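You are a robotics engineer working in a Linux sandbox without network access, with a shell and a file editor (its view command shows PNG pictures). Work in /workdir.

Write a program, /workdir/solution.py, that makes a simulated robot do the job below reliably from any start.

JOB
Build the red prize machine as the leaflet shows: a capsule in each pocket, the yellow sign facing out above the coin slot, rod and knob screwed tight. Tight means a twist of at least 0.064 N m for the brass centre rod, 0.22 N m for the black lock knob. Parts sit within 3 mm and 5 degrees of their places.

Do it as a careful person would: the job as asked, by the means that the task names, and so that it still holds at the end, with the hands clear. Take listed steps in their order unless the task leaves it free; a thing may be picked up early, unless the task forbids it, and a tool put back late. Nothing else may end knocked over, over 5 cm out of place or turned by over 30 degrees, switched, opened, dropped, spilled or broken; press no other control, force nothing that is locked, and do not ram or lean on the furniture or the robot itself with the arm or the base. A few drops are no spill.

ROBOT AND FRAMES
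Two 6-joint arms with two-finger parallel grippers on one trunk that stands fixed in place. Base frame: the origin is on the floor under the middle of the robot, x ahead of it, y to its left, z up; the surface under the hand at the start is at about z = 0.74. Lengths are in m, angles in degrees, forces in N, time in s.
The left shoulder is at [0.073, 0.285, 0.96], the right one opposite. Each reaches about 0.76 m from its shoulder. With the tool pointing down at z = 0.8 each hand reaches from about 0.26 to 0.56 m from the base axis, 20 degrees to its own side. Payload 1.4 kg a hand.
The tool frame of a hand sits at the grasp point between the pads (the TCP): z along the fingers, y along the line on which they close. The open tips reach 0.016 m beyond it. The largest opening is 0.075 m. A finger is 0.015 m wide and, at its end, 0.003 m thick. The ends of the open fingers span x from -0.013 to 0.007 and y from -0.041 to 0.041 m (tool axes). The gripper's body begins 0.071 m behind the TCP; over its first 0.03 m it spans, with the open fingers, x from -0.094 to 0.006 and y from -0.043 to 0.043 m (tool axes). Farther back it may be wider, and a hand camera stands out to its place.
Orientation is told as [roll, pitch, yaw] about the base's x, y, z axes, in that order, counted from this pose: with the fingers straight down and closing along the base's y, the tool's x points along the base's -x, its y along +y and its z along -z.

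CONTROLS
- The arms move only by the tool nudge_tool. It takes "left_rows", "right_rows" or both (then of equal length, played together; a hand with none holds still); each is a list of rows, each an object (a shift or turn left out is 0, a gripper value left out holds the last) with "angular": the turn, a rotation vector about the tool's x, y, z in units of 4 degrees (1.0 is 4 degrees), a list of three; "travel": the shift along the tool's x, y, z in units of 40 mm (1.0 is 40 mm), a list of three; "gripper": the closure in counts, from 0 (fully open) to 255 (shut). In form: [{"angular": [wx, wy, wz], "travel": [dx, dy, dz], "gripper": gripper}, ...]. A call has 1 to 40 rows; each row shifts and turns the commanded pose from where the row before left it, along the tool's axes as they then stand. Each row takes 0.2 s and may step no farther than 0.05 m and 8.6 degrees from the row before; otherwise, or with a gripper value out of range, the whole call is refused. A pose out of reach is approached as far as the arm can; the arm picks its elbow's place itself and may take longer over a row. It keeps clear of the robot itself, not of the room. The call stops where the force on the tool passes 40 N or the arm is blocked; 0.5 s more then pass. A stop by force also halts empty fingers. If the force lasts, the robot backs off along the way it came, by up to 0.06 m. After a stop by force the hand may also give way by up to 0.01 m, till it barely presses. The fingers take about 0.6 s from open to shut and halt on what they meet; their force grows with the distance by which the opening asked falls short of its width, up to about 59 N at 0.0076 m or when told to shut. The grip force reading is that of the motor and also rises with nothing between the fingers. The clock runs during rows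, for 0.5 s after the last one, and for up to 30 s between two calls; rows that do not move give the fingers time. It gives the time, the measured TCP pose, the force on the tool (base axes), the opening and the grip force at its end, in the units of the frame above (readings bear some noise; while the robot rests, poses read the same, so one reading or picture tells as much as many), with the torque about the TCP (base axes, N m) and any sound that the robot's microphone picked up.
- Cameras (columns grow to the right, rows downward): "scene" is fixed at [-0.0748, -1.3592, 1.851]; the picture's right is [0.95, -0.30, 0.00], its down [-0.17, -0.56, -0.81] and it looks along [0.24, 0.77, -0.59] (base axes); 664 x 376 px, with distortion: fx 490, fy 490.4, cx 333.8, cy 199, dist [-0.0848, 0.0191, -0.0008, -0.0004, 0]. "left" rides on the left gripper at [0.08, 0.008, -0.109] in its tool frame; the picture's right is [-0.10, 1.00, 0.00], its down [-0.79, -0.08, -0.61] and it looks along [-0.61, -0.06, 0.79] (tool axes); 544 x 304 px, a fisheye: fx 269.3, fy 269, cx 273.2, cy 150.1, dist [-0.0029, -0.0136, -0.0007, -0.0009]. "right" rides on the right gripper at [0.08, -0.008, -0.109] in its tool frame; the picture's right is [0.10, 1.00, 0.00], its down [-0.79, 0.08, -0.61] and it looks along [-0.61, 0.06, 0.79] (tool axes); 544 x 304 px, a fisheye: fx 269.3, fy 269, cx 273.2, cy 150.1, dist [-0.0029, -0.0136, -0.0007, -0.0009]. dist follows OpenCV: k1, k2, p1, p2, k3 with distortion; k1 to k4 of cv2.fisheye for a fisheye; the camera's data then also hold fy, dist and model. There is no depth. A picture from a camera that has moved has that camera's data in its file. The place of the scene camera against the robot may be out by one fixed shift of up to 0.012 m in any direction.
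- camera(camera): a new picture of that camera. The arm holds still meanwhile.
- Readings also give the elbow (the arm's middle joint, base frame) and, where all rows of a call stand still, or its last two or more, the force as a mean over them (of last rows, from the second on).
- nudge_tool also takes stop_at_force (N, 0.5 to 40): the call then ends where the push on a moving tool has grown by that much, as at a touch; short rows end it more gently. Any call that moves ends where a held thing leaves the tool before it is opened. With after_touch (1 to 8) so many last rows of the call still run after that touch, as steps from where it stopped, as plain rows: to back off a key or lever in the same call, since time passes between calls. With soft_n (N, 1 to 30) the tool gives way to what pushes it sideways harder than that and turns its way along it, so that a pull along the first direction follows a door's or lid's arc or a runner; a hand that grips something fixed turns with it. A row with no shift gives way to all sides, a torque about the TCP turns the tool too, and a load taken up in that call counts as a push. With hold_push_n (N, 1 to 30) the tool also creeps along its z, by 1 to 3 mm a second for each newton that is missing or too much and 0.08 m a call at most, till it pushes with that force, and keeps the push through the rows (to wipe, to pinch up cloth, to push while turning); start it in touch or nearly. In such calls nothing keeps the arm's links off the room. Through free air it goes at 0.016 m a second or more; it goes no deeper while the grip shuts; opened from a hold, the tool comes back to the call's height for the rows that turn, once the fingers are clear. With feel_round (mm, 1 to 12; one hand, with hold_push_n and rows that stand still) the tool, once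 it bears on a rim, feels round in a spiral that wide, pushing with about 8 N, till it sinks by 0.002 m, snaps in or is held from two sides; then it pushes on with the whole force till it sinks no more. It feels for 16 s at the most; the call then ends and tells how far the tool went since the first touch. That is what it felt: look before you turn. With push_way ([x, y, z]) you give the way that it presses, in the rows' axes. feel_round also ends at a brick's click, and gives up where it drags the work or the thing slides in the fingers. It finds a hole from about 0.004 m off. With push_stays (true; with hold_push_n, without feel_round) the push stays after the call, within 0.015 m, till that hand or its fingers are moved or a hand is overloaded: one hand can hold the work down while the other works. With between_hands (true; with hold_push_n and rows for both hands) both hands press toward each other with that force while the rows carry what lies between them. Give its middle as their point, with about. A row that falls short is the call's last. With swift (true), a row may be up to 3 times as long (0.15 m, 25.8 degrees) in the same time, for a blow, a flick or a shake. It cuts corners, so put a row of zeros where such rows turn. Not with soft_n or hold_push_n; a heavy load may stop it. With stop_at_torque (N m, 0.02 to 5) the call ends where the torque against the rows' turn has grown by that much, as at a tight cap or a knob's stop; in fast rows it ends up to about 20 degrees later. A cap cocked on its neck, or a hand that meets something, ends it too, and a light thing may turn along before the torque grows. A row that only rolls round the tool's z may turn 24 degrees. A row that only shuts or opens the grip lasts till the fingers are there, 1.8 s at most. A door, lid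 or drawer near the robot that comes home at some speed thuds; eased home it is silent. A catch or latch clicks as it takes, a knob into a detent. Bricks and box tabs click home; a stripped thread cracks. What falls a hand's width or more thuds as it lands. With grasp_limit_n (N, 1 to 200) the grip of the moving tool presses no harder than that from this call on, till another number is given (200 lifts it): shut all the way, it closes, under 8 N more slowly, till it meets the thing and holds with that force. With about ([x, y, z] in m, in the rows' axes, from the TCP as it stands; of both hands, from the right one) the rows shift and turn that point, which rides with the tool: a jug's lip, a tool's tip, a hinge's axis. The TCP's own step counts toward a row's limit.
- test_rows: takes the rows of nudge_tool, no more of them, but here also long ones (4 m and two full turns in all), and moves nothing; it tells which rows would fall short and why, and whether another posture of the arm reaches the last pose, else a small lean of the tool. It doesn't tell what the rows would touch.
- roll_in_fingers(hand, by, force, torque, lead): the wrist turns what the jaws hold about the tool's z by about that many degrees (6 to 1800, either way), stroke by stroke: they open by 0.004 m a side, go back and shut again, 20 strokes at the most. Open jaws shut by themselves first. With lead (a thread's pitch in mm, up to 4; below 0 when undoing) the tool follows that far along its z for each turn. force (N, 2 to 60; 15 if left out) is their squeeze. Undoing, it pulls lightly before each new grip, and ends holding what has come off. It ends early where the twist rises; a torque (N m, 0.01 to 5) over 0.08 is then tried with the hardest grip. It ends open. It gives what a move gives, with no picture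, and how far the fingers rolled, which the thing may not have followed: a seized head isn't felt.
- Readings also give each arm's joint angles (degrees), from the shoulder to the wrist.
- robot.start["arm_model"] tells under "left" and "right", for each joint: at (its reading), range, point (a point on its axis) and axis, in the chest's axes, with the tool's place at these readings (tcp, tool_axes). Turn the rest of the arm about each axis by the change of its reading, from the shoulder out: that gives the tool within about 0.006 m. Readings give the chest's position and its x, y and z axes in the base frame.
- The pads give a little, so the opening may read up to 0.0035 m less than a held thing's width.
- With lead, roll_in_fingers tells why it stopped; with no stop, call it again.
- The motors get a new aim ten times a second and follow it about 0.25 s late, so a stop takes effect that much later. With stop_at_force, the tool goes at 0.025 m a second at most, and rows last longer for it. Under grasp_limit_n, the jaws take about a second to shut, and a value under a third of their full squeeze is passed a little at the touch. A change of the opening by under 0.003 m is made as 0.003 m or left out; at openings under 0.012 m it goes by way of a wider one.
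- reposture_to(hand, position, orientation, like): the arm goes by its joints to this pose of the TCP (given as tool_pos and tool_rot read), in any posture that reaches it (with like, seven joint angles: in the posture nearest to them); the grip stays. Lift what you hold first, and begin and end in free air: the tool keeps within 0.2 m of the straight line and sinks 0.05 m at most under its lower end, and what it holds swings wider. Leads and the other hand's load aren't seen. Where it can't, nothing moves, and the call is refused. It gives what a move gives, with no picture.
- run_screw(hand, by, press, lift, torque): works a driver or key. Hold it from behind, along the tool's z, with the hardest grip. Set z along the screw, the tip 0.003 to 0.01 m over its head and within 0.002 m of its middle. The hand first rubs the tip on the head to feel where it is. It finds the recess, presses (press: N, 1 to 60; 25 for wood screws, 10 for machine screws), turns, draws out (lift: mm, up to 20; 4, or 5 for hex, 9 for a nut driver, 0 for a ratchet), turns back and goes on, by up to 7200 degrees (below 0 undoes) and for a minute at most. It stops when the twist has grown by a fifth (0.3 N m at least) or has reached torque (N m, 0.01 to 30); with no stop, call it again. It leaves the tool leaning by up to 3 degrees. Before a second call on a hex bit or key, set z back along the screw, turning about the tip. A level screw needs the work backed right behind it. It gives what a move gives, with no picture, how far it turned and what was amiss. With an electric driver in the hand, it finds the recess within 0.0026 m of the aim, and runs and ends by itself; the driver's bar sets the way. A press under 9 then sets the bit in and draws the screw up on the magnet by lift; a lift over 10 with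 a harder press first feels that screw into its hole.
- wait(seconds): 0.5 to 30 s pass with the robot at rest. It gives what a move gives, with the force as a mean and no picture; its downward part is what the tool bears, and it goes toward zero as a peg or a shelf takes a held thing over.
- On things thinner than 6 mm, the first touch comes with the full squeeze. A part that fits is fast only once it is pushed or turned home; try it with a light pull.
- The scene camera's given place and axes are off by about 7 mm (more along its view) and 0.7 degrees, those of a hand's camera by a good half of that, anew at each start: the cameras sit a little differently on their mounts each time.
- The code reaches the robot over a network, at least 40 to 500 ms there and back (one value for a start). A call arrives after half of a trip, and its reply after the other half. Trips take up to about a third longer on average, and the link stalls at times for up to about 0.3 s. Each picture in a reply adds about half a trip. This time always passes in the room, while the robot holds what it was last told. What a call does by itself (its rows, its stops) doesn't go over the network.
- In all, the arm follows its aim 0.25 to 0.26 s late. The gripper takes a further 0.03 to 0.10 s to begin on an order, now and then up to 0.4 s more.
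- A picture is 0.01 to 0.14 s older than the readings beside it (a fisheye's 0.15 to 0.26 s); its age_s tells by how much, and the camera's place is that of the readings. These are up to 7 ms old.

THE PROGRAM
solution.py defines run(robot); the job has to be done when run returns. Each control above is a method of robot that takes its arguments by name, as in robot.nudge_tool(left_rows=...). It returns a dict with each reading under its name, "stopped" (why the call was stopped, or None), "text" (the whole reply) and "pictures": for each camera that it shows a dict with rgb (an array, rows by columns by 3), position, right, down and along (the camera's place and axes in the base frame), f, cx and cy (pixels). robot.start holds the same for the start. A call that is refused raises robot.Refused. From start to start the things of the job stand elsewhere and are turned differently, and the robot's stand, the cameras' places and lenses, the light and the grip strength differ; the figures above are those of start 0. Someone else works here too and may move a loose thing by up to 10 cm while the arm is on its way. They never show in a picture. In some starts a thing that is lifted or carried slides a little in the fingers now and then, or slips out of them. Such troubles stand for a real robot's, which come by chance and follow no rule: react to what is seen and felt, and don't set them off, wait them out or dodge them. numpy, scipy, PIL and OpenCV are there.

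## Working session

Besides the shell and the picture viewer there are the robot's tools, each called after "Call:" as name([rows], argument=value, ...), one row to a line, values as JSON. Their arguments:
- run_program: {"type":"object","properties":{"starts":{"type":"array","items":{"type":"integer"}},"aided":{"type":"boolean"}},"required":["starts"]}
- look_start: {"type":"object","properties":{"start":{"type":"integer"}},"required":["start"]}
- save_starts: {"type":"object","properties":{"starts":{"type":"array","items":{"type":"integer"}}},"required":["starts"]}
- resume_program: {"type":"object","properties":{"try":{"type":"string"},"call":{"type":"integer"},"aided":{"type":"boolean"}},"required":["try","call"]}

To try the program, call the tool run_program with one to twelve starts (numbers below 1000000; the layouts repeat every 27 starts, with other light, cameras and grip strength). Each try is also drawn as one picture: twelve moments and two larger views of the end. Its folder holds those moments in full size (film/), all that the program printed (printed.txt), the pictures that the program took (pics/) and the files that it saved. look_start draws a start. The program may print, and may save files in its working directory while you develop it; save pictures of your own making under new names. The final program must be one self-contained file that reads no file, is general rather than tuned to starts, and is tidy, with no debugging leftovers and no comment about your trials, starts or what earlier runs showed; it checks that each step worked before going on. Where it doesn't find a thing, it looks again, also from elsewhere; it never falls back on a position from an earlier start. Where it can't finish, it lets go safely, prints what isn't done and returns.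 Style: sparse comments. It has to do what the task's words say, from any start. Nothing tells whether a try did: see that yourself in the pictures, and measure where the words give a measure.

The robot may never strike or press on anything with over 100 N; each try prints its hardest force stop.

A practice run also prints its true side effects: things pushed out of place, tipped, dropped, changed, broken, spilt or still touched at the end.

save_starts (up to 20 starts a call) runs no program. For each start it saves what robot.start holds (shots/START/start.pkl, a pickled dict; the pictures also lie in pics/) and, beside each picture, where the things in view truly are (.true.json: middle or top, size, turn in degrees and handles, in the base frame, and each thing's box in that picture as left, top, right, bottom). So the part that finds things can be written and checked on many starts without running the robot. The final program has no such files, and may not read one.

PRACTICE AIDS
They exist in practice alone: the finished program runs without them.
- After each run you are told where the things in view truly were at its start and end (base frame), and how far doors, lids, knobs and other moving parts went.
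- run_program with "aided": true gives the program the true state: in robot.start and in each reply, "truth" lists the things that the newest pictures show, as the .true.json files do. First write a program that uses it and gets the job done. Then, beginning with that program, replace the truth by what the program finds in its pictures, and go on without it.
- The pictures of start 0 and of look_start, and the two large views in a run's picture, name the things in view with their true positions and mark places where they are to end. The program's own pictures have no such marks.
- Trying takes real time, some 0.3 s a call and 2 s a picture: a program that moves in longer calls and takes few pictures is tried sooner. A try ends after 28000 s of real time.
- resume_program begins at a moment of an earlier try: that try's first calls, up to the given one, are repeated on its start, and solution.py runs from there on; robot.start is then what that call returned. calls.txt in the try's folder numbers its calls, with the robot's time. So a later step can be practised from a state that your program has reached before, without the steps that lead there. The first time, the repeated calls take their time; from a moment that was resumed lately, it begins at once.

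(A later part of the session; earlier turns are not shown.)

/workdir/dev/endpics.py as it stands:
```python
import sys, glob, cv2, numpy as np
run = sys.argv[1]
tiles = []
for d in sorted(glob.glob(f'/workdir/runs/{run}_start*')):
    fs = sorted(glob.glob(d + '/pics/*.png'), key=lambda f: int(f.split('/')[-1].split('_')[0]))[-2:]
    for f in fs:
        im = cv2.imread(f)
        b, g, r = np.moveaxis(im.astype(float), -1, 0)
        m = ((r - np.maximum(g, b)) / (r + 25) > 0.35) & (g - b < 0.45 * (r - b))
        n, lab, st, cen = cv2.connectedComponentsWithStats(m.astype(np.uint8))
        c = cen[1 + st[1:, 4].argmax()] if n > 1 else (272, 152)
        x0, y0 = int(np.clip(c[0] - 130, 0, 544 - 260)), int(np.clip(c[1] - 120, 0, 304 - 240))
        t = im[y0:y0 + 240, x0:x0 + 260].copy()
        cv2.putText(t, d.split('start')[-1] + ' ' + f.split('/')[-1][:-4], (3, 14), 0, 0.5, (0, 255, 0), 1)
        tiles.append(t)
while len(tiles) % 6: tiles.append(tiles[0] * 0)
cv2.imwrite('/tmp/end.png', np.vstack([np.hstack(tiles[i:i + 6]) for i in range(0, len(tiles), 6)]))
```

View /tmp/caps.png

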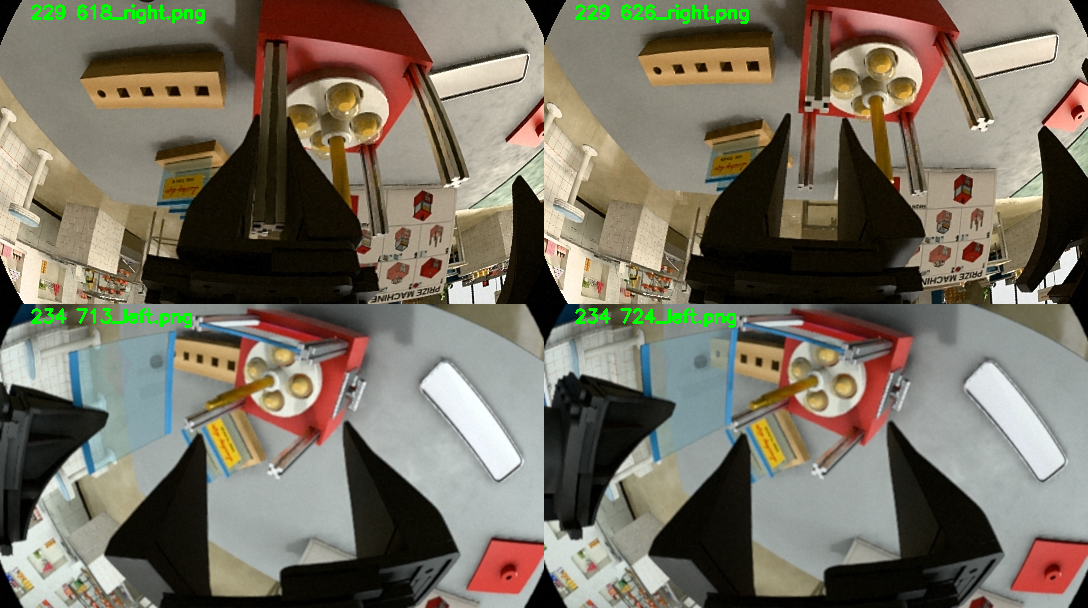

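Call:
run_program(starts=[241,242,243,244,245,246,247,248,249,250,251,252])

```text
start 241: the program ran to its end; ended at 2504 s after 1006 calls; force stops 0; side effects: none; picture: runs/044_start241/film.png
truly, at the start (base frame, m): prize machine base middle [0.504, -0.094, 0.791], turned 73.0 degrees; pocket wheel middle [0.508, 0.075, 0.758], turned 84.0 degrees; yellow capsule middle [0.301, 0.148, 0.76], turned -92.0 degrees; yellow capsule middle [0.299, 0.101, 0.76], turned -92.0 degrees; yellow capsule middle [0.297, 0.054, 0.76], turned -92.0 degrees; yellow capsule middle [0.295, 0.007, 0.76], turned -92.0 degrees; corner post middle [0.375, -0.235, 0.807], turned -97.0 degrees; corner post middle [0.37, -0.271, 0.807], turned -97.0 degrees; corner post middle [0.366, -0.306, 0.807], turned -97.0 degrees; corner post middle [0.361, -0.342, 0.807], turned -97.0 degrees; sign pane middle [0.55, -0.291, 0.795], turned -104.0 degrees; plain pane middle [0.585, -0.3, 0.795], turned -104.0 degrees; plain pane middle [0.62, -0.309, 0.795], turned -104.0 degrees; plain pane middle [0.655, -0.318, 0.795], turned -104.0 degrees; prize machine lid middle [0.541, 0.246, 0.754], turned -16.0 degrees; brass centre rod middle [0.357, -0.378, 0.811], turned -97.0 degrees
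truly, at the end (base frame, m): prize machine base middle [0.41, -0.082, 0.791], turned 163.0 degrees; pocket wheel middle [0.407, -0.092, 0.85], turned 73.0 degrees; yellow capsule middle [0.399, -0.12, 0.848], turned -75.0 degrees; yellow capsule middle [0.379, -0.084, 0.848], turned -108.0 degrees; yellow capsule middle [0.436, -0.101, 0.848], turned -106.0 degrees; yellow capsule middle [0.415, -0.065, 0.848], turned -107.0 degrees; corner post middle [0.336, -0.13, 0.87], turned -107.0 degrees; corner post middle [0.445, -0.163, 0.87], turned -17.0 degrees; corner post middle [0.369, -0.021, 0.87], turned 74.0 degrees; corner post middle [0.478, -0.055, 0.87], turned 73.0 degrees; sign pane middle [0.424, -0.038, 0.882], turned 163.0 degrees; plain pane middle [0.39, -0.147, 0.882], turned 163.0 degrees; plain pane middle [0.352, -0.076, 0.882], turned -107.0 degrees; plain pane middle [0.462, -0.109, 0.882], turned -107.0 degrees; prize machine lid middle [0.407, -0.093, 0.94], turned -17.0 degrees; brass centre rod middle [0.407, -0.092, 0.901], turned 76.0 degrees
The rod resists 0.1 N m after 6.0 turns.
The knob resists 0.3 N m after 6.2 turns.
The prize machine is built.

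start 242: the program ran to its end; ended at 2383 s after 968 calls; force stops 0; side effects: none; picture: runs/044_start242/film.png
truly, at the start (base frame, m): prize machine base middle [0.591, 0.08, 0.791], turned 173.0 degrees; pocket wheel middle [0.419, -0.113, 0.758], turned 154.0 degrees; yellow capsule middle [0.334, 0.197, 0.76], turned -81.0 degrees; yellow capsule middle [0.342, 0.15, 0.76], turned -81.0 degrees; yellow capsule middle [0.349, 0.104, 0.76], turned -81.0 degrees; yellow capsule middle [0.356, 0.057, 0.76], turned -81.0 degrees; corner post middle [0.455, -0.252, 0.807], turned -106.0 degrees; corner post middle [0.445, -0.286, 0.807], turned -106.0 degrees; corner post middle [0.436, -0.321, 0.807], turned -106.0 degrees; corner post middle [0.426, -0.356, 0.807], turned -106.0 degrees; sign pane middle [0.544, -0.317, 0.795], turned -78.0 degrees; plain pane middle [0.579, -0.309, 0.795], turned -78.0 degrees; plain pane middle [0.614, -0.302, 0.795], turned -78.0 degrees; plain pane middle [0.649, -0.295, 0.795], turned -78.0 degrees; prize machine lid middle [0.588, 0.278, 0.754], turned -105.0 degrees; brass centre rod middle [0.416, -0.39, 0.811], turned -106.0 degrees
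truly, at the end (base frame, m): prize machine base middle [0.409, -0.092, 0.791], turned 83.0 degrees; pocket wheel middle [0.398, -0.091, 0.85], turned 173.0 degrees; yellow capsule middle [0.37, -0.086, 0.848], turned -157.0 degrees; yellow capsule middle [0.394, -0.12, 0.848], turned 173.0 degrees; yellow capsule middle [0.428, -0.093, 0.848], turned -128.0 degrees; yellow capsule middle [0.402, -0.062, 0.848], turned -100.0 degrees; corner post middle [0.334, -0.14, 0.87], turned -97.0 degrees; corner post middle [0.348, -0.027, 0.87], turned 83.0 degrees; corner post middle [0.448, -0.154, 0.87], turned -6.0 degrees; corner post middle [0.461, -0.04, 0.87], turned -7.0 degrees; sign pane middle [0.454, -0.097, 0.882], turned 83.0 degrees; plain pane middle [0.342, -0.084, 0.882], turned 83.0 degrees; plain pane middle [0.391, -0.147, 0.882], turned -7.0 degrees; plain pane middle [0.405, -0.034, 0.882], turned -7.0 degrees; prize machine lid middle [0.397, -0.09, 0.94], turned 173.0 degrees; brass centre rod middle [0.398, -0.091, 0.901], turned 59.0 degrees
The rod resists 0.1 N m after 6.0 turns.
The knob resists 0.3 N m after 6.1 turns.
The prize machine is built.

start 243: the program ran to its end; ended at 2230 s after 966 calls; force stops 0; side effects: none; picture: runs/044_start243/film.png
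truly, at the start (base frame, m): prize machine base middle [0.36, -0.057, 0.791], turned -20.0 degrees; pocket wheel middle [0.53, 0.053, 0.758], turned -73.0 degrees; yellow capsule middle [0.265, 0.257, 0.76], turned -61.0 degrees; yellow capsule middle [0.288, 0.216, 0.76], turned -61.0 degrees; yellow capsule middle [0.311, 0.175, 0.76], turned -61.0 degrees; yellow capsule middle [0.334, 0.134, 0.76], turned -61.0 degrees; corner post middle [0.311, -0.196, 0.807], turned -90.0 degrees; corner post middle [0.311, -0.232, 0.807], turned -90.0 degrees; corner post middle [0.311, -0.268, 0.807], turned -90.0 degrees; corner post middle [0.311, -0.304, 0.807], turned -90.0 degrees; sign pane middle [0.523, -0.191, 0.795], turned -118.0 degrees; plain pane middle [0.554, -0.208, 0.795], turned -118.0 degrees; plain pane middle [0.586, -0.225, 0.795], turned -118.0 degrees; plain pane middle [0.618, -0.242, 0.795], turned -118.0 degrees; prize machine lid middle [0.504, 0.358, 0.754], turned -21.0 degrees; brass centre rod middle [0.311, -0.34, 0.811], turned -90.0 degrees
truly, at the end (base frame, m): prize machine base middle [0.313, -0.031, 0.791], turned -90.0 degrees; pocket wheel middle [0.324, -0.031, 0.85], turned 180.0 degrees; yellow capsule middle [0.295, -0.032, 0.848], turned -61.0 degrees; yellow capsule middle [0.324, -0.003, 0.848], turned -58.0 degrees; yellow capsule middle [0.324, -0.062, 0.848], turned 180.0 degrees; yellow capsule middle [0.354, -0.032, 0.848], turned -120.0 degrees; corner post middle [0.267, -0.088, 0.87], turned -90.0 degrees; corner post middle [0.267, 0.026, 0.87], turned 90.0 degrees; corner post middle [0.381, -0.089, 0.87], turned 0.0 degrees; corner post middle [0.381, 0.025, 0.87], turned 0.0 degrees; sign pane middle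 [0.267, -0.031, 0.882], turned -91.0 degrees; plain pane middle [0.381, -0.032, 0.882], turned -90.0 degrees; plain pane middle [0.325, 0.026, 0.882], turned 180.0 degrees; plain pane middle [0.324, -0.088, 0.882], turned 180.0 degrees; prize machine lid middle [0.323, -0.031, 0.94], turned -91.0 degrees; brass centre rod middle [0.324, -0.032, 0.901], turned 64.0 degrees
The rod resists 0.1 N m after 6.0 turns.
The knob resists 0.3 N m after 6.1 turns.
The prize machine is built.

start 244: the program ran to its end; ended at 2279 s after 931 calls; force stops 0; side effects: none; picture: runs/044_start244/film.png
truly, at the start (base frame, m): prize machine base middle [0.391, -0.11, 0.791], turned 49.0 degrees; pocket wheel middle [0.505, 0.151, 0.758], turned 2.0 degrees; yellow capsule middle [0.323, 0.197, 0.76], turned -85.0 degrees; yellow capsule middle [0.327, 0.15, 0.76], turned -85.0 degrees; yellow capsule middle [0.331, 0.103, 0.76], turned -85.0 degrees; yellow capsule middle [0.336, 0.056, 0.76], turned -85.0 degrees; corner post middle [0.384, -0.274, 0.807], turned -94.0 degrees; corner post middle [0.382, -0.31, 0.807], turned -94.0 degrees; corner post middle [0.379, -0.346, 0.807], turned -94.0 degrees; corner post middle [0.377, -0.382, 0.807], turned -94.0 degrees; sign pane middle [0.56, -0.207, 0.795], turned -117.0 degrees; plain pane middle [0.592, -0.224, 0.795], turned -117.0 degrees; plain pane middle [0.624, -0.24, 0.795], turned -117.0 degrees; plain pane middle [0.657, -0.256, 0.795], turned -117.0 degrees; prize machine lid middle [0.576, 0.305, 0.754], turned -172.0 degrees; brass centre rod middle [0.374, -0.417, 0.811], turned -94.0 degrees
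truly, at the end (base frame, m): prize machine base middle [0.388, -0.085, 0.791], turned 168.0 degrees; pocket wheel middle [0.386, -0.096, 0.85], turned -102.0 degrees; yellow capsule middle [0.379, -0.126, 0.848], turned 173.0 degrees; yellow capsule middle [0.356, -0.09, 0.848], turned -130.0 degrees; yellow capsule middle [0.415, -0.102, 0.848], turned -132.0 degrees; yellow capsule middle [0.392, -0.067, 0.848], turned -103.0 degrees; corner post middle [0.318, -0.14, 0.87], turned -102.0 degrees; corner post middle [0.341, -0.029, 0.87], turned 78.0 degrees; corner post middle [0.43, -0.163, 0.87], turned -12.0 degrees; corner post middle [0.453, -0.052, 0.87], turned -11.0 degrees; sign pane middle [0.397, -0.04, 0.882], turned 168.0 degrees; plain pane middle [0.441, -0.108, 0.882], turned -102.0 degrees; plain pane middle [0.374, -0.152, 0.882], turned 168.0 degrees; plain pane middle [0.33, -0.084, 0.882], turned -101.0 degrees; prize machine lid middle [0.386, -0.096, 0.94], turned 78.0 degrees; brass centre rod middle [0.386, -0.096, 0.901], turned 80.0 degrees
The rod resists 0.1 N m after 6.0 turns.
The knob resists 0.3 N m after 6.1 turns.
The prize machine is built.

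start 245: the program ran to its end; ended at 2533 s after 999 calls; force stops 0; side effects: none; picture: runs/044_start245/film.png
truly, at the start (base frame, m): prize machine base middle [0.442, -0.053, 0.791], turned 57.0 degrees; pocket wheel middle [0.571, 0.172, 0.758], turned -122.0 degrees; yellow capsule middle [0.429, 0.267, 0.76], turned -90.0 degrees; yellow capsule middle [0.429, 0.22, 0.76], turned -90.0 degrees; yellow capsule middle [0.429, 0.173, 0.76], turned -90.0 degrees; yellow capsule middle [0.429, 0.126, 0.76], turned -90.0 degrees; corner post middle [0.421, -0.246, 0.807], turned -76.0 degrees; corner post middle [0.43, -0.281, 0.807], turned -76.0 degrees; corner post middle [0.439, -0.316, 0.807], turned -76.0 degrees; corner post middle [0.448, -0.351, 0.807], turned -76.0 degrees; sign pane middle [0.611, -0.263, 0.795], turned -69.0 degrees; plain pane middle [0.645, -0.251, 0.795], turned -69.0 degrees; plain pane middle [0.678, -0.238, 0.795], turned -69.0 degrees; plain pane middle [0.712, -0.225, 0.795], turned -69.0 degrees; prize machine lid middle [0.61, 0.367, 0.754], turned 116.0 degrees; brass centre rod middle [0.457, -0.386, 0.811], turned -76.0 degrees
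truly, at the end (base frame, m): prize machine base middle [0.431, -0.08, 0.791], turned 78.0 degrees; pocket wheel middle [0.42, -0.078, 0.85], turned 168.0 degrees; yellow capsule middle [0.415, -0.107, 0.848], turned 137.0 degrees; yellow capsule middle [0.449, -0.085, 0.848], turned 164.0 degrees; yellow capsule middle [0.427, -0.049, 0.848], turned -101.0 degrees; yellow capsule middle [0.392, -0.071, 0.848], turned -163.0 degrees; corner post middle [0.352, -0.122, 0.87], turned -12.0 degrees; corner post middle [0.376, -0.01, 0.87], turned 78.0 degrees; corner post middle [0.464, -0.146, 0.87], turned -12.0 degrees; corner post middle [0.488, -0.034, 0.87], turned -12.0 degrees; sign pane middle [0.476, -0.09, 0.882], turned 78.0 degrees; plain pane middle [0.432, -0.022, 0.882], turned -12.0 degrees; plain pane middle [0.364, -0.065, 0.882], turned 77.0 degrees; plain pane middle [0.408, -0.134, 0.882], turned -12.0 degrees; prize machine lid middle [0.42, -0.078, 0.94], turned 78.0 degrees; brass centre rod middle [0.42, -0.078, 0.901], turned 78.0 degrees
The rod resists 0.1 N m after 6.0 turns.
The knob resists 0.3 N m after 6.1 turns.
The prize machine is built.

start 246: the program ran to its end; ended at 2064 s after 850 calls; force stops 0; side effects: none; picture: runs/044_start246/film.png
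truly, at the start (base frame, m): prize machine base middle [0.403, -0.092, 0.791], turned -97.0 degrees; pocket wheel middle [0.621, 0.01, 0.758], turned -91.0 degrees; yellow capsule middle [0.456, 0.256, 0.76], turned -106.0 degrees; yellow capsule middle [0.443, 0.211, 0.76], turned -106.0 degrees; yellow capsule middle [0.43, 0.166, 0.76], turned -106.0 degrees; yellow capsule middle [0.417, 0.12, 0.76], turned -106.0 degrees; corner post middle [0.418, -0.243, 0.807], turned -92.0 degrees; corner post middle [0.417, -0.279, 0.807], turned -92.0 degrees; corner post middle [0.416, -0.315, 0.807], turned -92.0 degrees; corner post middle [0.415, -0.351, 0.807], turned -92.0 degrees; sign pane middle [0.6, -0.289, 0.795], turned -119.0 degrees; plain pane middle [0.631, -0.306, 0.795], turned -119.0 degrees; plain pane middle [0.663, -0.324, 0.795], turned -119.0 degrees; plain pane middle [0.694, -0.342, 0.795], turned -119.0 degrees; prize machine lid middle [0.611, 0.262, 0.754], turned 15.0 degrees; brass centre rod middle [0.413, -0.387, 0.811], turned -92.0 degrees
truly, at the end (base frame, m): prize machine base middle [0.403, -0.092, 0.791], turned -97.0 degrees; pocket wheel middle [0.414, -0.093, 0.85], turned -98.0 degrees; yellow capsule middle [0.409, -0.123, 0.848], turned 114.0 degrees; yellow capsule middle [0.443, -0.097, 0.848], turned 171.0 degrees; yellow capsule middle [0.419, -0.063, 0.848], turned -100.0 degrees; corner post middle [0.351, -0.143, 0.87], turned -96.0 degrees; corner post middle [0.364, -0.03, 0.87], turned 83.0 degrees; corner post middle [0.464, -0.156, 0.87], turned -7.0 degrees; corner post middle [0.477, -0.043, 0.87], turned -6.0 degrees; sign pane middle [0.358, -0.087, 0.882], turned -97.0 degrees; plain pane middle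 [0.408, -0.15, 0.882], turned 174.0 degrees; plain pane middle [0.42, -0.036, 0.882], turned 173.0 degrees; plain pane middle [0.471, -0.1, 0.882], turned -96.0 degrees; prize machine lid middle [0.414, -0.094, 0.94], turned -6.0 degrees; brass centre rod middle [0.414, -0.093, 0.901], turned 86.0 degrees; black lock knob middle [0.414, -0.093, 0.963], turned 42.0 degrees
The rod resists 0.1 N m after 6.0 turns.
The knob resists 0.3 N m after 6.1 turns.
The prize machine is built.

start 247: the program ran to its end; ended at 2243 s after 896 calls; force stops 0; side effects: none; picture: runs/044_start247/film.png
truly, at the start (base frame, m): prize machine base middle [0.341, 0.001, 0.791], turned 174.0 degrees; pocket wheel middle [0.578, 0.12, 0.758], turned -56.0 degrees; yellow capsule middle [0.414, 0.301, 0.76], turned -109.0 degrees; yellow capsule middle [0.399, 0.257, 0.76], turned -109.0 degrees; yellow capsule middle [0.383, 0.212, 0.76], turned -109.0 degrees; yellow capsule middle [0.367, 0.168, 0.76], turned -109.0 degrees; corner post middle [0.323, -0.167, 0.807], turned -65.0 degrees; corner post middle [0.338, -0.199, 0.807], turned -65.0 degrees; corner post middle [0.353, -0.232, 0.807], turned -65.0 degrees; corner post middle [0.368, -0.265, 0.807], turned -65.0 degrees; sign pane middle [0.492, -0.233, 0.795], turned -94.0 degrees; plain pane middle [0.528, -0.236, 0.795], turned -94.0 degrees; plain pane middle [0.564, -0.239, 0.795], turned -94.0 degrees; plain pane middle [0.6, -0.242, 0.795], turned -94.0 degrees; prize machine lid middle [0.542, 0.45, 0.754], turned -27.0 degrees; brass centre rod middle [0.383, -0.297, 0.811], turned -65.0 degrees
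truly, at the end (base frame, m): prize machine base middle [0.341, 0.001, 0.791], turned 174.0 degrees; pocket wheel middle [0.34, -0.01, 0.85], turned 176.0 degrees; yellow capsule middle [0.342, 0.019, 0.848], turned -127.0 degrees; yellow capsule middle [0.311, -0.007, 0.848], turned -125.0 degrees; yellow capsule middle [0.337, -0.04, 0.848], turned -125.0 degrees; yellow capsule middle [0.37, -0.011, 0.848], turned -93.0 degrees; corner post middle [0.277, -0.06, 0.87], turned -7.0 degrees; corner post middle [0.391, -0.073, 0.87], turned -6.0 degrees; corner post middle [0.29, 0.053, 0.87], turned 83.0 degrees; corner post middle [0.403, 0.041, 0.87], turned 84.0 degrees; sign pane middle [0.346, 0.046, 0.882], turned 174.0 degrees; plain pane middle [0.397, -0.016, 0.882], turned -96.0 degrees; plain pane middle [0.334, -0.066, 0.882], turned 174.0 degrees; plain pane middle [0.283, -0.004, 0.882], turned -96.0 degrees; prize machine lid middle [0.34, -0.01, 0.94], turned -96.0 degrees; brass centre rod middle [0.34, -0.01, 0.901], turned 85.0 degrees
The rod resists 0.1 N m after 6.0 turns.
The knob resists 0.3 N m after 6.1 turns.
The prize machine is built.

start 248: the program ran to its end; ended at 2454 s after 1051 calls; force stops 0; side effects: none; picture: runs/044_start248/film.png
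truly, at the start (base frame, m): prize machine base middle [0.598, -0.115, 0.791], turned 72.0 degrees; pocket wheel middle [0.38, -0.096, 0.758], turned 18.0 degrees; yellow capsule middle [0.471, 0.166, 0.76], turned -77.0 degrees; yellow capsule middle [0.482, 0.12, 0.76], turned -77.0 degrees; yellow capsule middle [0.492, 0.074, 0.76], turned -77.0 degrees; yellow capsule middle [0.503, 0.028, 0.76], turned -77.0 degrees; corner post middle [0.427, -0.203, 0.807], turned -98.0 degrees; corner post middle [0.422, -0.239, 0.807], turned -98.0 degrees; corner post middle [0.418, -0.275, 0.807], turned -98.0 degrees; corner post middle [0.413, -0.31, 0.807], turned -98.0 degrees; sign pane middle [0.626, -0.355, 0.795], turned -82.0 degrees; plain pane middle [0.662, -0.35, 0.795], turned -82.0 degrees; plain pane middle [0.697, -0.345, 0.795], turned -82.0 degrees; plain pane middle [0.733, -0.34, 0.795], turned -82.0 degrees; prize machine lid middle [0.627, 0.099, 0.754], turned 179.0 degrees; brass centre rod middle [0.408, -0.346, 0.811], turned -98.0 degrees
truly, at the end (base frame, m): prize machine base middle [0.421, -0.088, 0.791], turned 80.0 degrees; pocket wheel middle [0.41, -0.086, 0.85], turned -9.0 degrees; yellow capsule middle [0.406, -0.116, 0.848], turned 170.0 degrees; yellow capsule middle [0.439, -0.09, 0.848], turned -160.0 degrees; yellow capsule middle [0.414, -0.056, 0.848], turned -71.0 degrees; yellow capsule middle [0.381, -0.08, 0.848], turned -100.0 degrees; corner post middle [0.344, -0.132, 0.87], turned -100.0 degrees; corner post middle [0.363, -0.02, 0.87], turned -100.0 degrees; corner post middle [0.456, -0.152, 0.87], turned -10.0 degrees; corner post middle [0.476, -0.039, 0.87], turned -10.0 degrees; sign pane middle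 [0.467, -0.095, 0.882], turned 80.0 degrees; plain pane middle [0.42, -0.029, 0.882], turned -10.0 degrees; plain pane middle [0.354, -0.076, 0.882], turned 80.0 degrees; plain pane middle [0.4, -0.142, 0.882], turned -10.0 degrees; prize machine lid middle [0.411, -0.086, 0.94], turned 170.0 degrees; brass centre rod middle [0.41, -0.086, 0.901], turned 54.0 degrees
The rod resists 0.1 N m after 6.0 turns.
The knob resists 0.3 N m after 6.1 turns.
The prize machine is built.

start 249: the program ran to its end; ended at 2398 s after 926 calls; force stops 0; side effects: none; picture: runs/044_start249/film.png
truly, at the start (base frame, m): prize machine base middle [0.427, -0.046, 0.791], turned -175.0 degrees; pocket wheel middle [0.598, -0.034, 0.758], turned -171.0 degrees; yellow capsule middle [0.372, 0.234, 0.76], turned -110.0 degrees; yellow capsule middle [0.356, 0.189, 0.76], turned -110.0 degrees; yellow capsule middle [0.339, 0.145, 0.76], turned -110.0 degrees; yellow capsule middle [0.323, 0.101, 0.76], turned -110.0 degrees; corner post middle [0.324, -0.203, 0.807], turned -56.0 degrees; corner post middle [0.344, -0.233, 0.807], turned -56.0 degrees; corner post middle [0.364, -0.263, 0.807], turned -56.0 degrees; corner post middle [0.385, -0.293, 0.807], turned -56.0 degrees; sign pane middle [0.61, -0.222, 0.795], turned -116.0 degrees; plain pane middle [0.642, -0.238, 0.795], turned -116.0 degrees; plain pane middle [0.674, -0.254, 0.795], turned -116.0 degrees; plain pane middle [0.706, -0.27, 0.795], turned -116.0 degrees; prize machine lid middle [0.548, 0.36, 0.754], turned 140.0 degrees; brass centre rod middle [0.405, -0.323, 0.811], turned -56.0 degrees
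truly, at the end (base frame, m): prize machine base middle [0.383, -0.048, 0.791], turned 175.0 degrees; pocket wheel middle [0.382, -0.059, 0.85], turned -93.0 degrees; yellow capsule middle [0.379, -0.09, 0.848], turned 116.0 degrees; yellow capsule middle [0.412, -0.062, 0.848], turned 174.0 degrees; yellow capsule middle [0.353, -0.057, 0.848], turned -127.0 degrees; yellow capsule middle [0.384, -0.029, 0.848], turned -150.0 degrees; corner post middle [0.32, -0.111, 0.87], turned -5.0 degrees; corner post middle [0.331, 0.003, 0.87], turned 85.0 degrees; corner post middle [0.433, -0.121, 0.87], turned -5.0 degrees; corner post middle [0.444, -0.008, 0.87], turned -6.0 degrees; sign pane middle [0.387, -0.002, 0.882], turned 174.0 degrees; plain pane middle [0.377, -0.116, 0.882], turned 175.0 degrees; plain pane middle [0.325, -0.054, 0.882], turned -95.0 degrees; plain pane middle [0.438, -0.065, 0.882], turned -95.0 degrees; prize machine lid middle [0.381, -0.06, 0.94], turned 85.0 degrees; brass centre rod middle [0.382, -0.059, 0.901], turned 84.0 degrees
The rod resists 0.1 N m after 6.0 turns.
The knob resists 0.3 N m after 6.2 turns.
The prize machine is built.

start 250: the program ran to its end; ended at 2173 s after 890 calls; force stops 0; side effects: none; picture: runs/044_start250/film.png
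truly, at the start (base frame, m): prize machine base middle [0.438, 0.042, 0.791], turned -172.0 degrees; pocket wheel middle [0.661, 0.088, 0.758], turned -82.0 degrees; yellow capsule middle [0.465, 0.349, 0.76], turned -110.0 degrees; yellow capsule middle [0.45, 0.304, 0.76], turned -110.0 degrees; yellow capsule middle [0.434, 0.26, 0.76], turned -110.0 degrees; yellow capsule middle [0.418, 0.216, 0.76], turned -110.0 degrees; corner post middle [0.356, -0.106, 0.807], turned -91.0 degrees; corner post middle [0.355, -0.142, 0.807], turned -91.0 degrees; corner post middle [0.354, -0.178, 0.807], turned -91.0 degrees; corner post middle [0.354, -0.214, 0.807], turned -91.0 degrees; sign pane middle [0.47, -0.144, 0.795], turned -117.0 degrees; plain pane middle [0.502, -0.161, 0.795], turned -117.0 degrees; plain pane middle [0.534, -0.177, 0.795], turned -117.0 degrees; plain pane middle [0.566, -0.194, 0.795], turned -117.0 degrees; prize machine lid middle [0.613, 0.34, 0.754], turned 161.0 degrees; brass centre rod middle [0.353, -0.25, 0.811], turned -91.0 degrees
truly, at the end (base frame, m): prize machine base middle [0.388, 0.016, 0.791], turned 179.0 degrees; pocket wheel middle [0.388, 0.004, 0.85], turned 179.0 degrees; yellow capsule middle [0.389, 0.033, 0.848], turned -123.0 degrees; yellow capsule middle [0.359, 0.005, 0.848], turned -123.0 degrees; yellow capsule middle [0.387, -0.026, 0.848], turned -123.0 degrees; yellow capsule middle [0.418, 0.003, 0.848], turned -121.0 degrees; corner post middle [0.329, -0.051, 0.87], turned -91.0 degrees; corner post middle [0.332, 0.063, 0.87], turned -91.0 degrees; corner post middle [0.443, -0.054, 0.87], turned -1.0 degrees; corner post middle [0.446, 0.06, 0.87], turned -91.0 degrees; sign pane middle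 [0.39, 0.062, 0.882], turned 179.0 degrees; plain pane middle [0.445, 0.003, 0.882], turned -92.0 degrees; plain pane middle [0.331, 0.006, 0.882], turned -92.0 degrees; plain pane middle [0.386, -0.053, 0.882], turned 179.0 degrees; prize machine lid middle [0.388, 0.005, 0.94], turned 88.0 degrees; brass centre rod middle [0.388, 0.005, 0.901], turned 89.0 degrees
The rod resists 0.1 N m after 6.0 turns.
The knob resists 0.3 N m after 6.1 turns.
The prize machine is built.

start 251: the program ran to its end; ended at 1452 s after 609 calls; force stops 0; side effects: none; picture: runs/044_start251/film.png
truly, at the start (base frame, m): prize machine base middle [0.605, 0.077, 0.791], turned 83.0 degrees; pocket wheel middle [0.436, 0.127, 0.758], turned -81.0 degrees; yellow capsule middle [0.448, 0.38, 0.76], turned -85.0 degrees; yellow capsule middle [0.452, 0.333, 0.76], turned -85.0 degrees; yellow capsule middle [0.456, 0.286, 0.76], turned -85.0 degrees; yellow capsule middle [0.461, 0.239, 0.76], turned -85.0 degrees; corner post middle [0.433, -0.144, 0.807], turned -88.0 degrees; corner post middle [0.434, -0.18, 0.807], turned -88.0 degrees; corner post middle [0.436, -0.216, 0.807], turned -88.0 degrees; corner post middle [0.437, -0.252, 0.807], turned -88.0 degrees; sign pane middle [0.645, -0.154, 0.795], turned -58.0 degrees; plain pane middle [0.675, -0.135, 0.795], turned -58.0 degrees; plain pane middle [0.706, -0.116, 0.795], turned -58.0 degrees; plain pane middle [0.737, -0.098, 0.795], turned -58.0 degrees; prize machine lid middle [0.619, 0.289, 0.754], turned -108.0 degrees; brass centre rod middle [0.438, -0.288, 0.811], turned -88.0 degrees
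truly, at the end (base frame, m): prize machine base middle [0.431, -0.027, 0.791], turned 92.0 degrees; pocket wheel middle [0.42, -0.027, 0.85], turned -88.0 degrees; yellow capsule middle [0.421, -0.057, 0.848], turned 122.0 degrees; yellow capsule middle [0.45, -0.026, 0.848], turned 152.0 degrees; yellow capsule middle [0.419, 0.003, 0.848], turned -89.0 degrees; yellow capsule middle [0.39, -0.028, 0.848], turned -148.0 degrees; corner post middle [0.433, -0.144, 0.807], turned -88.0 degrees; corner post middle [0.434, -0.18, 0.807], turned -88.0 degrees; corner post middle [0.436, -0.216, 0.807], turned -88.0 degrees; corner post middle [0.466, -0.108, 0.747], turned -90.0 degrees; sign pane middle [0.645, -0.154, 0.795], turned -58.0 degrees; plain pane middle [0.675, -0.135, 0.795], turned -58.0 degrees; plain pane middle [0.706, -0.116, 0.795], turned -58.0 degrees; plain pane middle [0.737, -0.098, 0.795], turned -58.0 degrees; prize machine lid middle [0.619, 0.289, 0.754], turned -108.0 degrees; brass centre rod middle [0.42, -0.027, 0.901], turned 66.0 degrees
The rod resists 0.1 N m after 6.0 turns.
Stopped: no hold on the post brings it to its place. Not done: posts, panes, lid, knob.

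start 252: the program ran to its end; ended at 2337 s after 974 calls; force stops 0; side effects: none; picture: runs/044_start252/film.png
truly, at the start (base frame, m): prize machine base middle [0.426, -0.018, 0.791], turned 56.0 degrees; pocket wheel middle [0.564, 0.162, 0.758], turned -78.0 degrees; yellow capsule middle [0.377, 0.309, 0.76], turned -106.0 degrees; yellow capsule middle [0.364, 0.264, 0.76], turned -106.0 degrees; yellow capsule middle [0.351, 0.219, 0.76], turned -106.0 degrees; yellow capsule middle [0.338, 0.173, 0.76], turned -106.0 degrees; corner post middle [0.299, -0.176, 0.807], turned -87.0 degrees; corner post middle [0.301, -0.212, 0.807], turned -87.0 degrees; corner post middle [0.303, -0.248, 0.807], turned -87.0 degrees; corner post middle [0.304, -0.284, 0.807], turned -87.0 degrees; sign pane middle [0.412, -0.265, 0.795], turned -117.0 degrees; plain pane middle [0.444, -0.281, 0.795], turned -117.0 degrees; plain pane middle [0.476, -0.297, 0.795], turned -117.0 degrees; plain pane middle [0.508, -0.314, 0.795], turned -117.0 degrees; prize machine lid middle [0.541, 0.319, 0.754], turned 169.0 degrees; brass centre rod middle [0.306, -0.32, 0.811], turned -87.0 degrees
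truly, at the end (base frame, m): prize machine base middle [0.372, -0.032, 0.791], turned 176.0 degrees; pocket wheel middle [0.371, -0.043, 0.85], turned -94.0 degrees; yellow capsule middle [0.372, -0.013, 0.848], turned -124.0 degrees; yellow capsule middle [0.367, -0.073, 0.848], turned 117.0 degrees; yellow capsule middle [0.342, -0.042, 0.848], turned -124.0 degrees; yellow capsule middle [0.4, -0.046, 0.848], turned 177.0 degrees; corner post middle [0.31, -0.096, 0.87], turned -93.0 degrees; corner post middle [0.318, 0.018, 0.87], turned 86.0 degrees; corner post middle [0.424, -0.104, 0.87], turned -4.0 degrees; corner post middle [0.432, 0.01, 0.87], turned -4.0 degrees; sign pane middle [0.375, 0.014, 0.882], turned 176.0 degrees; plain pane middle [0.428, -0.047, 0.882], turned -94.0 degrees; plain pane middle [0.314, -0.039, 0.882], turned -94.0 degrees; plain pane middle [0.367, -0.1, 0.882], turned 176.0 degrees; prize machine lid middle [0.37, -0.043, 0.94], turned 86.0 degrees; brass centre rod middle [0.371, -0.043, 0.901], turned 90.0 degrees
The rod resists 0.1 N m after 6.0 turns.
The knob resists 0.3 N m after 6.1 turns.
The prize machine is built.
```

```bash
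cd /workdir && cmp solution.py dev/final_043.py && echo same && python3 dev/endpics.py 044 && ls; ls -d */044* 2>/dev/null; cat dev/lastpics.py; wc -l src/* solution.py
```

```text
same
__pycache__
dev
pics
runs
shots
solution.py
src
start0
tools_show.py
runs/044_start241
runs/044_start242
runs/044_start243
runs/044_start244
runs/044_start245
runs/044_start246
runs/044_start247
runs/044_start248
runs/044_start249
runs/044_start250
runs/044_start251
runs/044_start252
import sys, glob, cv2, numpy as np
d, a, b = sys.argv[1], int(sys.argv[2]), int(sys.argv[3])
fs = sorted(glob.glob(f'/workdir/runs/{d}/pics/*.png'), key=lambda f: int(f.split('/')[-1].split('_')[0]))[a:b or None]
tiles = []
for f in fs:
    t = cv2.resize(cv2.imread(f), (384, 215), interpolation=cv2.INTER_AREA)
    cv2.putText(t, f.split('/')[-1][:-4], (30, 14), 0, 0.5, (0, 255, 0), 1); tiles.append(t)
while len(tiles) % 4: tiles.append(tiles[0] * 0)
cv2.imwrite(sys.argv[4], np.vstack([np.hstack(tiles[i:i + 4]) for i in range(0, len(tiles), 4)]))
   106 src/a_head.py
   139 src/b_kin.py
   413 src/c_vis.py
   115 src/c_wfind.py
    94 src/d_parts.py
    50 src/d_robot.py
   158 src/e_room.py
   277 src/f_rig.py
   218 src/g_find.py
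   482 src/h_work.py
   297 src/i_move.py
   171 src/j_job.py
  2495 solution.py
  5015 total
```

View /tmp/end.png

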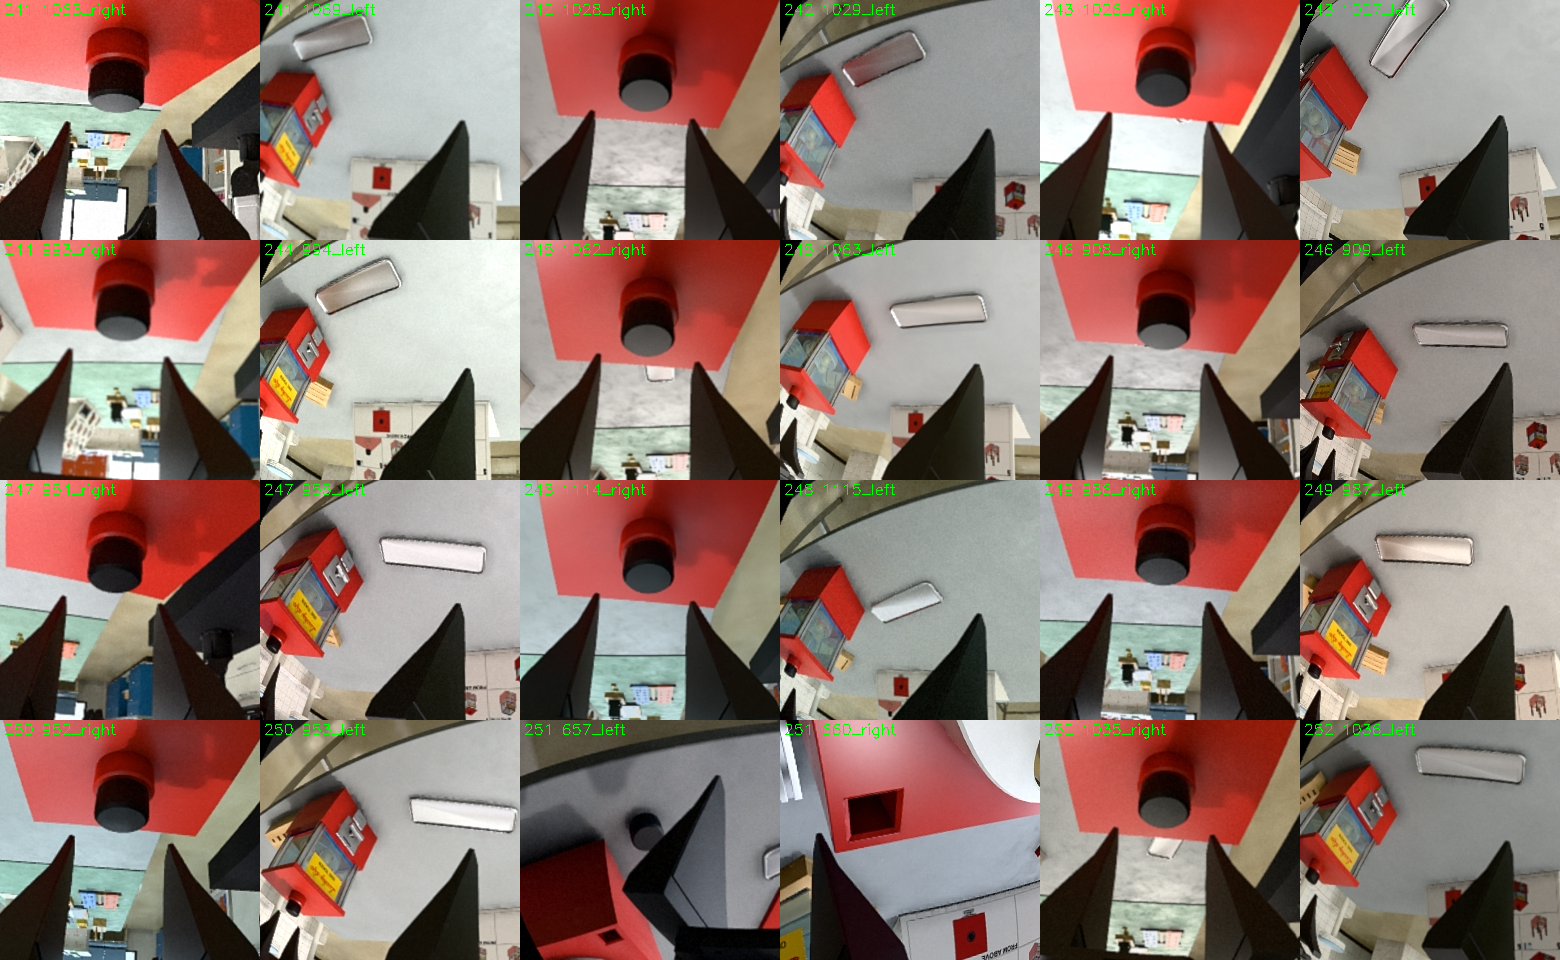

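```bash
cd /workdir/runs/044_start251 && ls; cat printed.txt | tail -20; ls pics/*.png | sed 's/pics\///' | sort -n | nl -v0 | awk '{printf "%s:%s ", $1,$2}' | sed 's/.png//g'; echo; sed -n 1,5p calls.txt | cut -c1-200
```

```text
calls.txt
film
film.png
pics
printed.txt
solution.py
The rod resists 0.1 N m after 6.0 turns.
Stopped: no hold on the post brings it to its place. Not done: posts, panes, lid, knob.
0:000_left 1:000_right 2:000_scene 3:003_right 4:006_right 5:008_right 6:011_right 7:013_right 8:016_right 9:019_right 10:022_right 11:024_right 12:028_left 13:031_left 14:034_left 15:037_left 16:040_left 17:042_left 18:045_left 19:047_left 20:051_right 21:055_left 22:057_left 23:060_left 24:064_right 25:066_right 26:068_right 27:071_right 28:075_left 29:079_left 30:095_left 31:100_left 32:166_right 33:168_right 34:170_right 35:173_right 36:175_right 37:177_right 38:179_right 39:182_right 40:184_right 41:186_right 42:189_right 43:191_right 44:194_left 45:196_left 46:199_left 47:201_left 48:203_left 49:206_right 50:208_right 51:212_left 52:216_left 53:230_left 54:235_right 55:262_right 56:264_right 57:267_right 58:269_right 59:272_left 60:276_left 61:278_left 62:281_right 63:284_left 64:288_left 65:297_right 66:298_left 67:299_right 68:304_left 69:305_right 70:311_left 71:312_right 72:315_left 73:319_left 74:326_right 75:327_left 76:328_right 77:331_left 78:332_right 79:339_left 80:340_right 81:343_left 82:346_left 83:354_right 84:355_left 85:356_right 86:359_left 87:360_right 88:362_left 89:363_right 90:370_left 91:371_right 92:375_left 93:378_left 94:385_right 95:386_left 96:387_right 97:393_left 98:394_right 99:397_left 100:398_right 101:404_left 102:405_right 103:408_left 104:413_left 105:421_right 106:422_left 107:423_right 108:426_left 109:427_right 110:430_left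 111:431_right 112:437_left 113:438_right 114:441_right 115:444_right 116:454_left 117:455_right 118:456_left 119:461_right 120:462_left 121:466_right 122:467_left 123:576_right 124:577_left 125:579_right 126:583_right 127:594_right 128:596_right 129:598_right 130:600_right 131:602_right 132:604_right 133:606_right 134:608_right 135:611_right 136:613_right 137:615_right 138:617_right 139:619_right 140:621_right 141:623_right 142:625_right 143:627_right 144:629_right 145:631_right 146:634_right 147:636_right 148:638_right 149:640_right 150:642_right 151:644_right 152:646_right 153:648_right 154:650_right 155:653_left 156:655_left 157:657_left 158:660_right 
1 1.2 s nudge_tool
2 4.8 s nudge_tool
3 4.8 s camera
4 7.8 s nudge_tool
5 7.9 s camera
```

```bash
cd /workdir && python3 dev/lastpics.py 044_start251 114 138 /tmp/x.png; sed -n '490,560p' runs/044_start251/calls.txt | tr '\n' ';'
```

```text
490 1140.5 s nudge_tool;491 1141.7 s nudge_tool;492 1146.9 s nudge_tool;493 1151.2 s nudge_tool;494 1152.4 s nudge_tool;495 1157.6 s nudge_tool;496 1158.6 s nudge_tool;497 1159.8 s nudge_tool;498 1165.0 s nudge_tool;499 1169.4 s nudge_tool;500 1173.7 s nudge_tool;501 1174.9 s nudge_tool;502 1180.1 s nudge_tool;503 1181.0 s nudge_tool;504 1182.2 s nudge_tool;505 1187.4 s nudge_tool;506 1191.8 s nudge_tool;507 1192.9 s nudge_tool;508 1194.2 s nudge_tool;509 1195.2 s nudge_tool;510 1196.4 s nudge_tool;511 1200.7 s nudge_tool;512 1201.9 s nudge_tool;513 1206.3 s nudge_tool;514 1207.5 s nudge_tool;515 1208.7 s nudge_tool;516 1209.7 s nudge_tool;517 1210.8 s nudge_tool;518 1215.2 s nudge_tool;519 1217.4 s nudge_tool;520 1218.4 s nudge_tool;521 1219.4 s nudge_tool;522 1222.3 s nudge_tool;523 1222.4 s camera;524 1222.5 s camera;525 1226.6 s nudge_tool;526 1226.7 s camera;527 1230.7 s nudge_tool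;528 1235.0 s nudge_tool;529 1235.1 s camera;530 1238.0 s nudge_tool;531 1242.4 s nudge_tool;532 1243.8 s nudge_tool;533 1246.8 s nudge_tool;534 1254.4 s nudge_tool;535 1255.4 s nudge_tool;536 1256.6 s nudge_tool;537 1261.0 s nudge_tool;538 1262.6 s nudge_tool;539 1266.6 s nudge_tool;540 1266.7 s camera;541 1270.1 s nudge_tool;542 1270.2 s camera;543 1276.4 s nudge_tool;544 1276.5 s camera;545 1282.6 s nudge_tool;546 1282.7 s camera;547 1288.7 s nudge_tool;548 1288.8 s camera;549 1294.0 s nudge_tool;550 1294.1 s camera;551 1297.1 s nudge_tool;552 1297.2 s camera;553 1300.0 s nudge_tool;554 1300.1 s camera;555 1308.7 s nudge_tool;556 1308.8 s camera;557 1310.6 s nudge_tool;558 1310.7 s camera;559 1316.2 s nudge_tool;560 1316.3 s camera;
```

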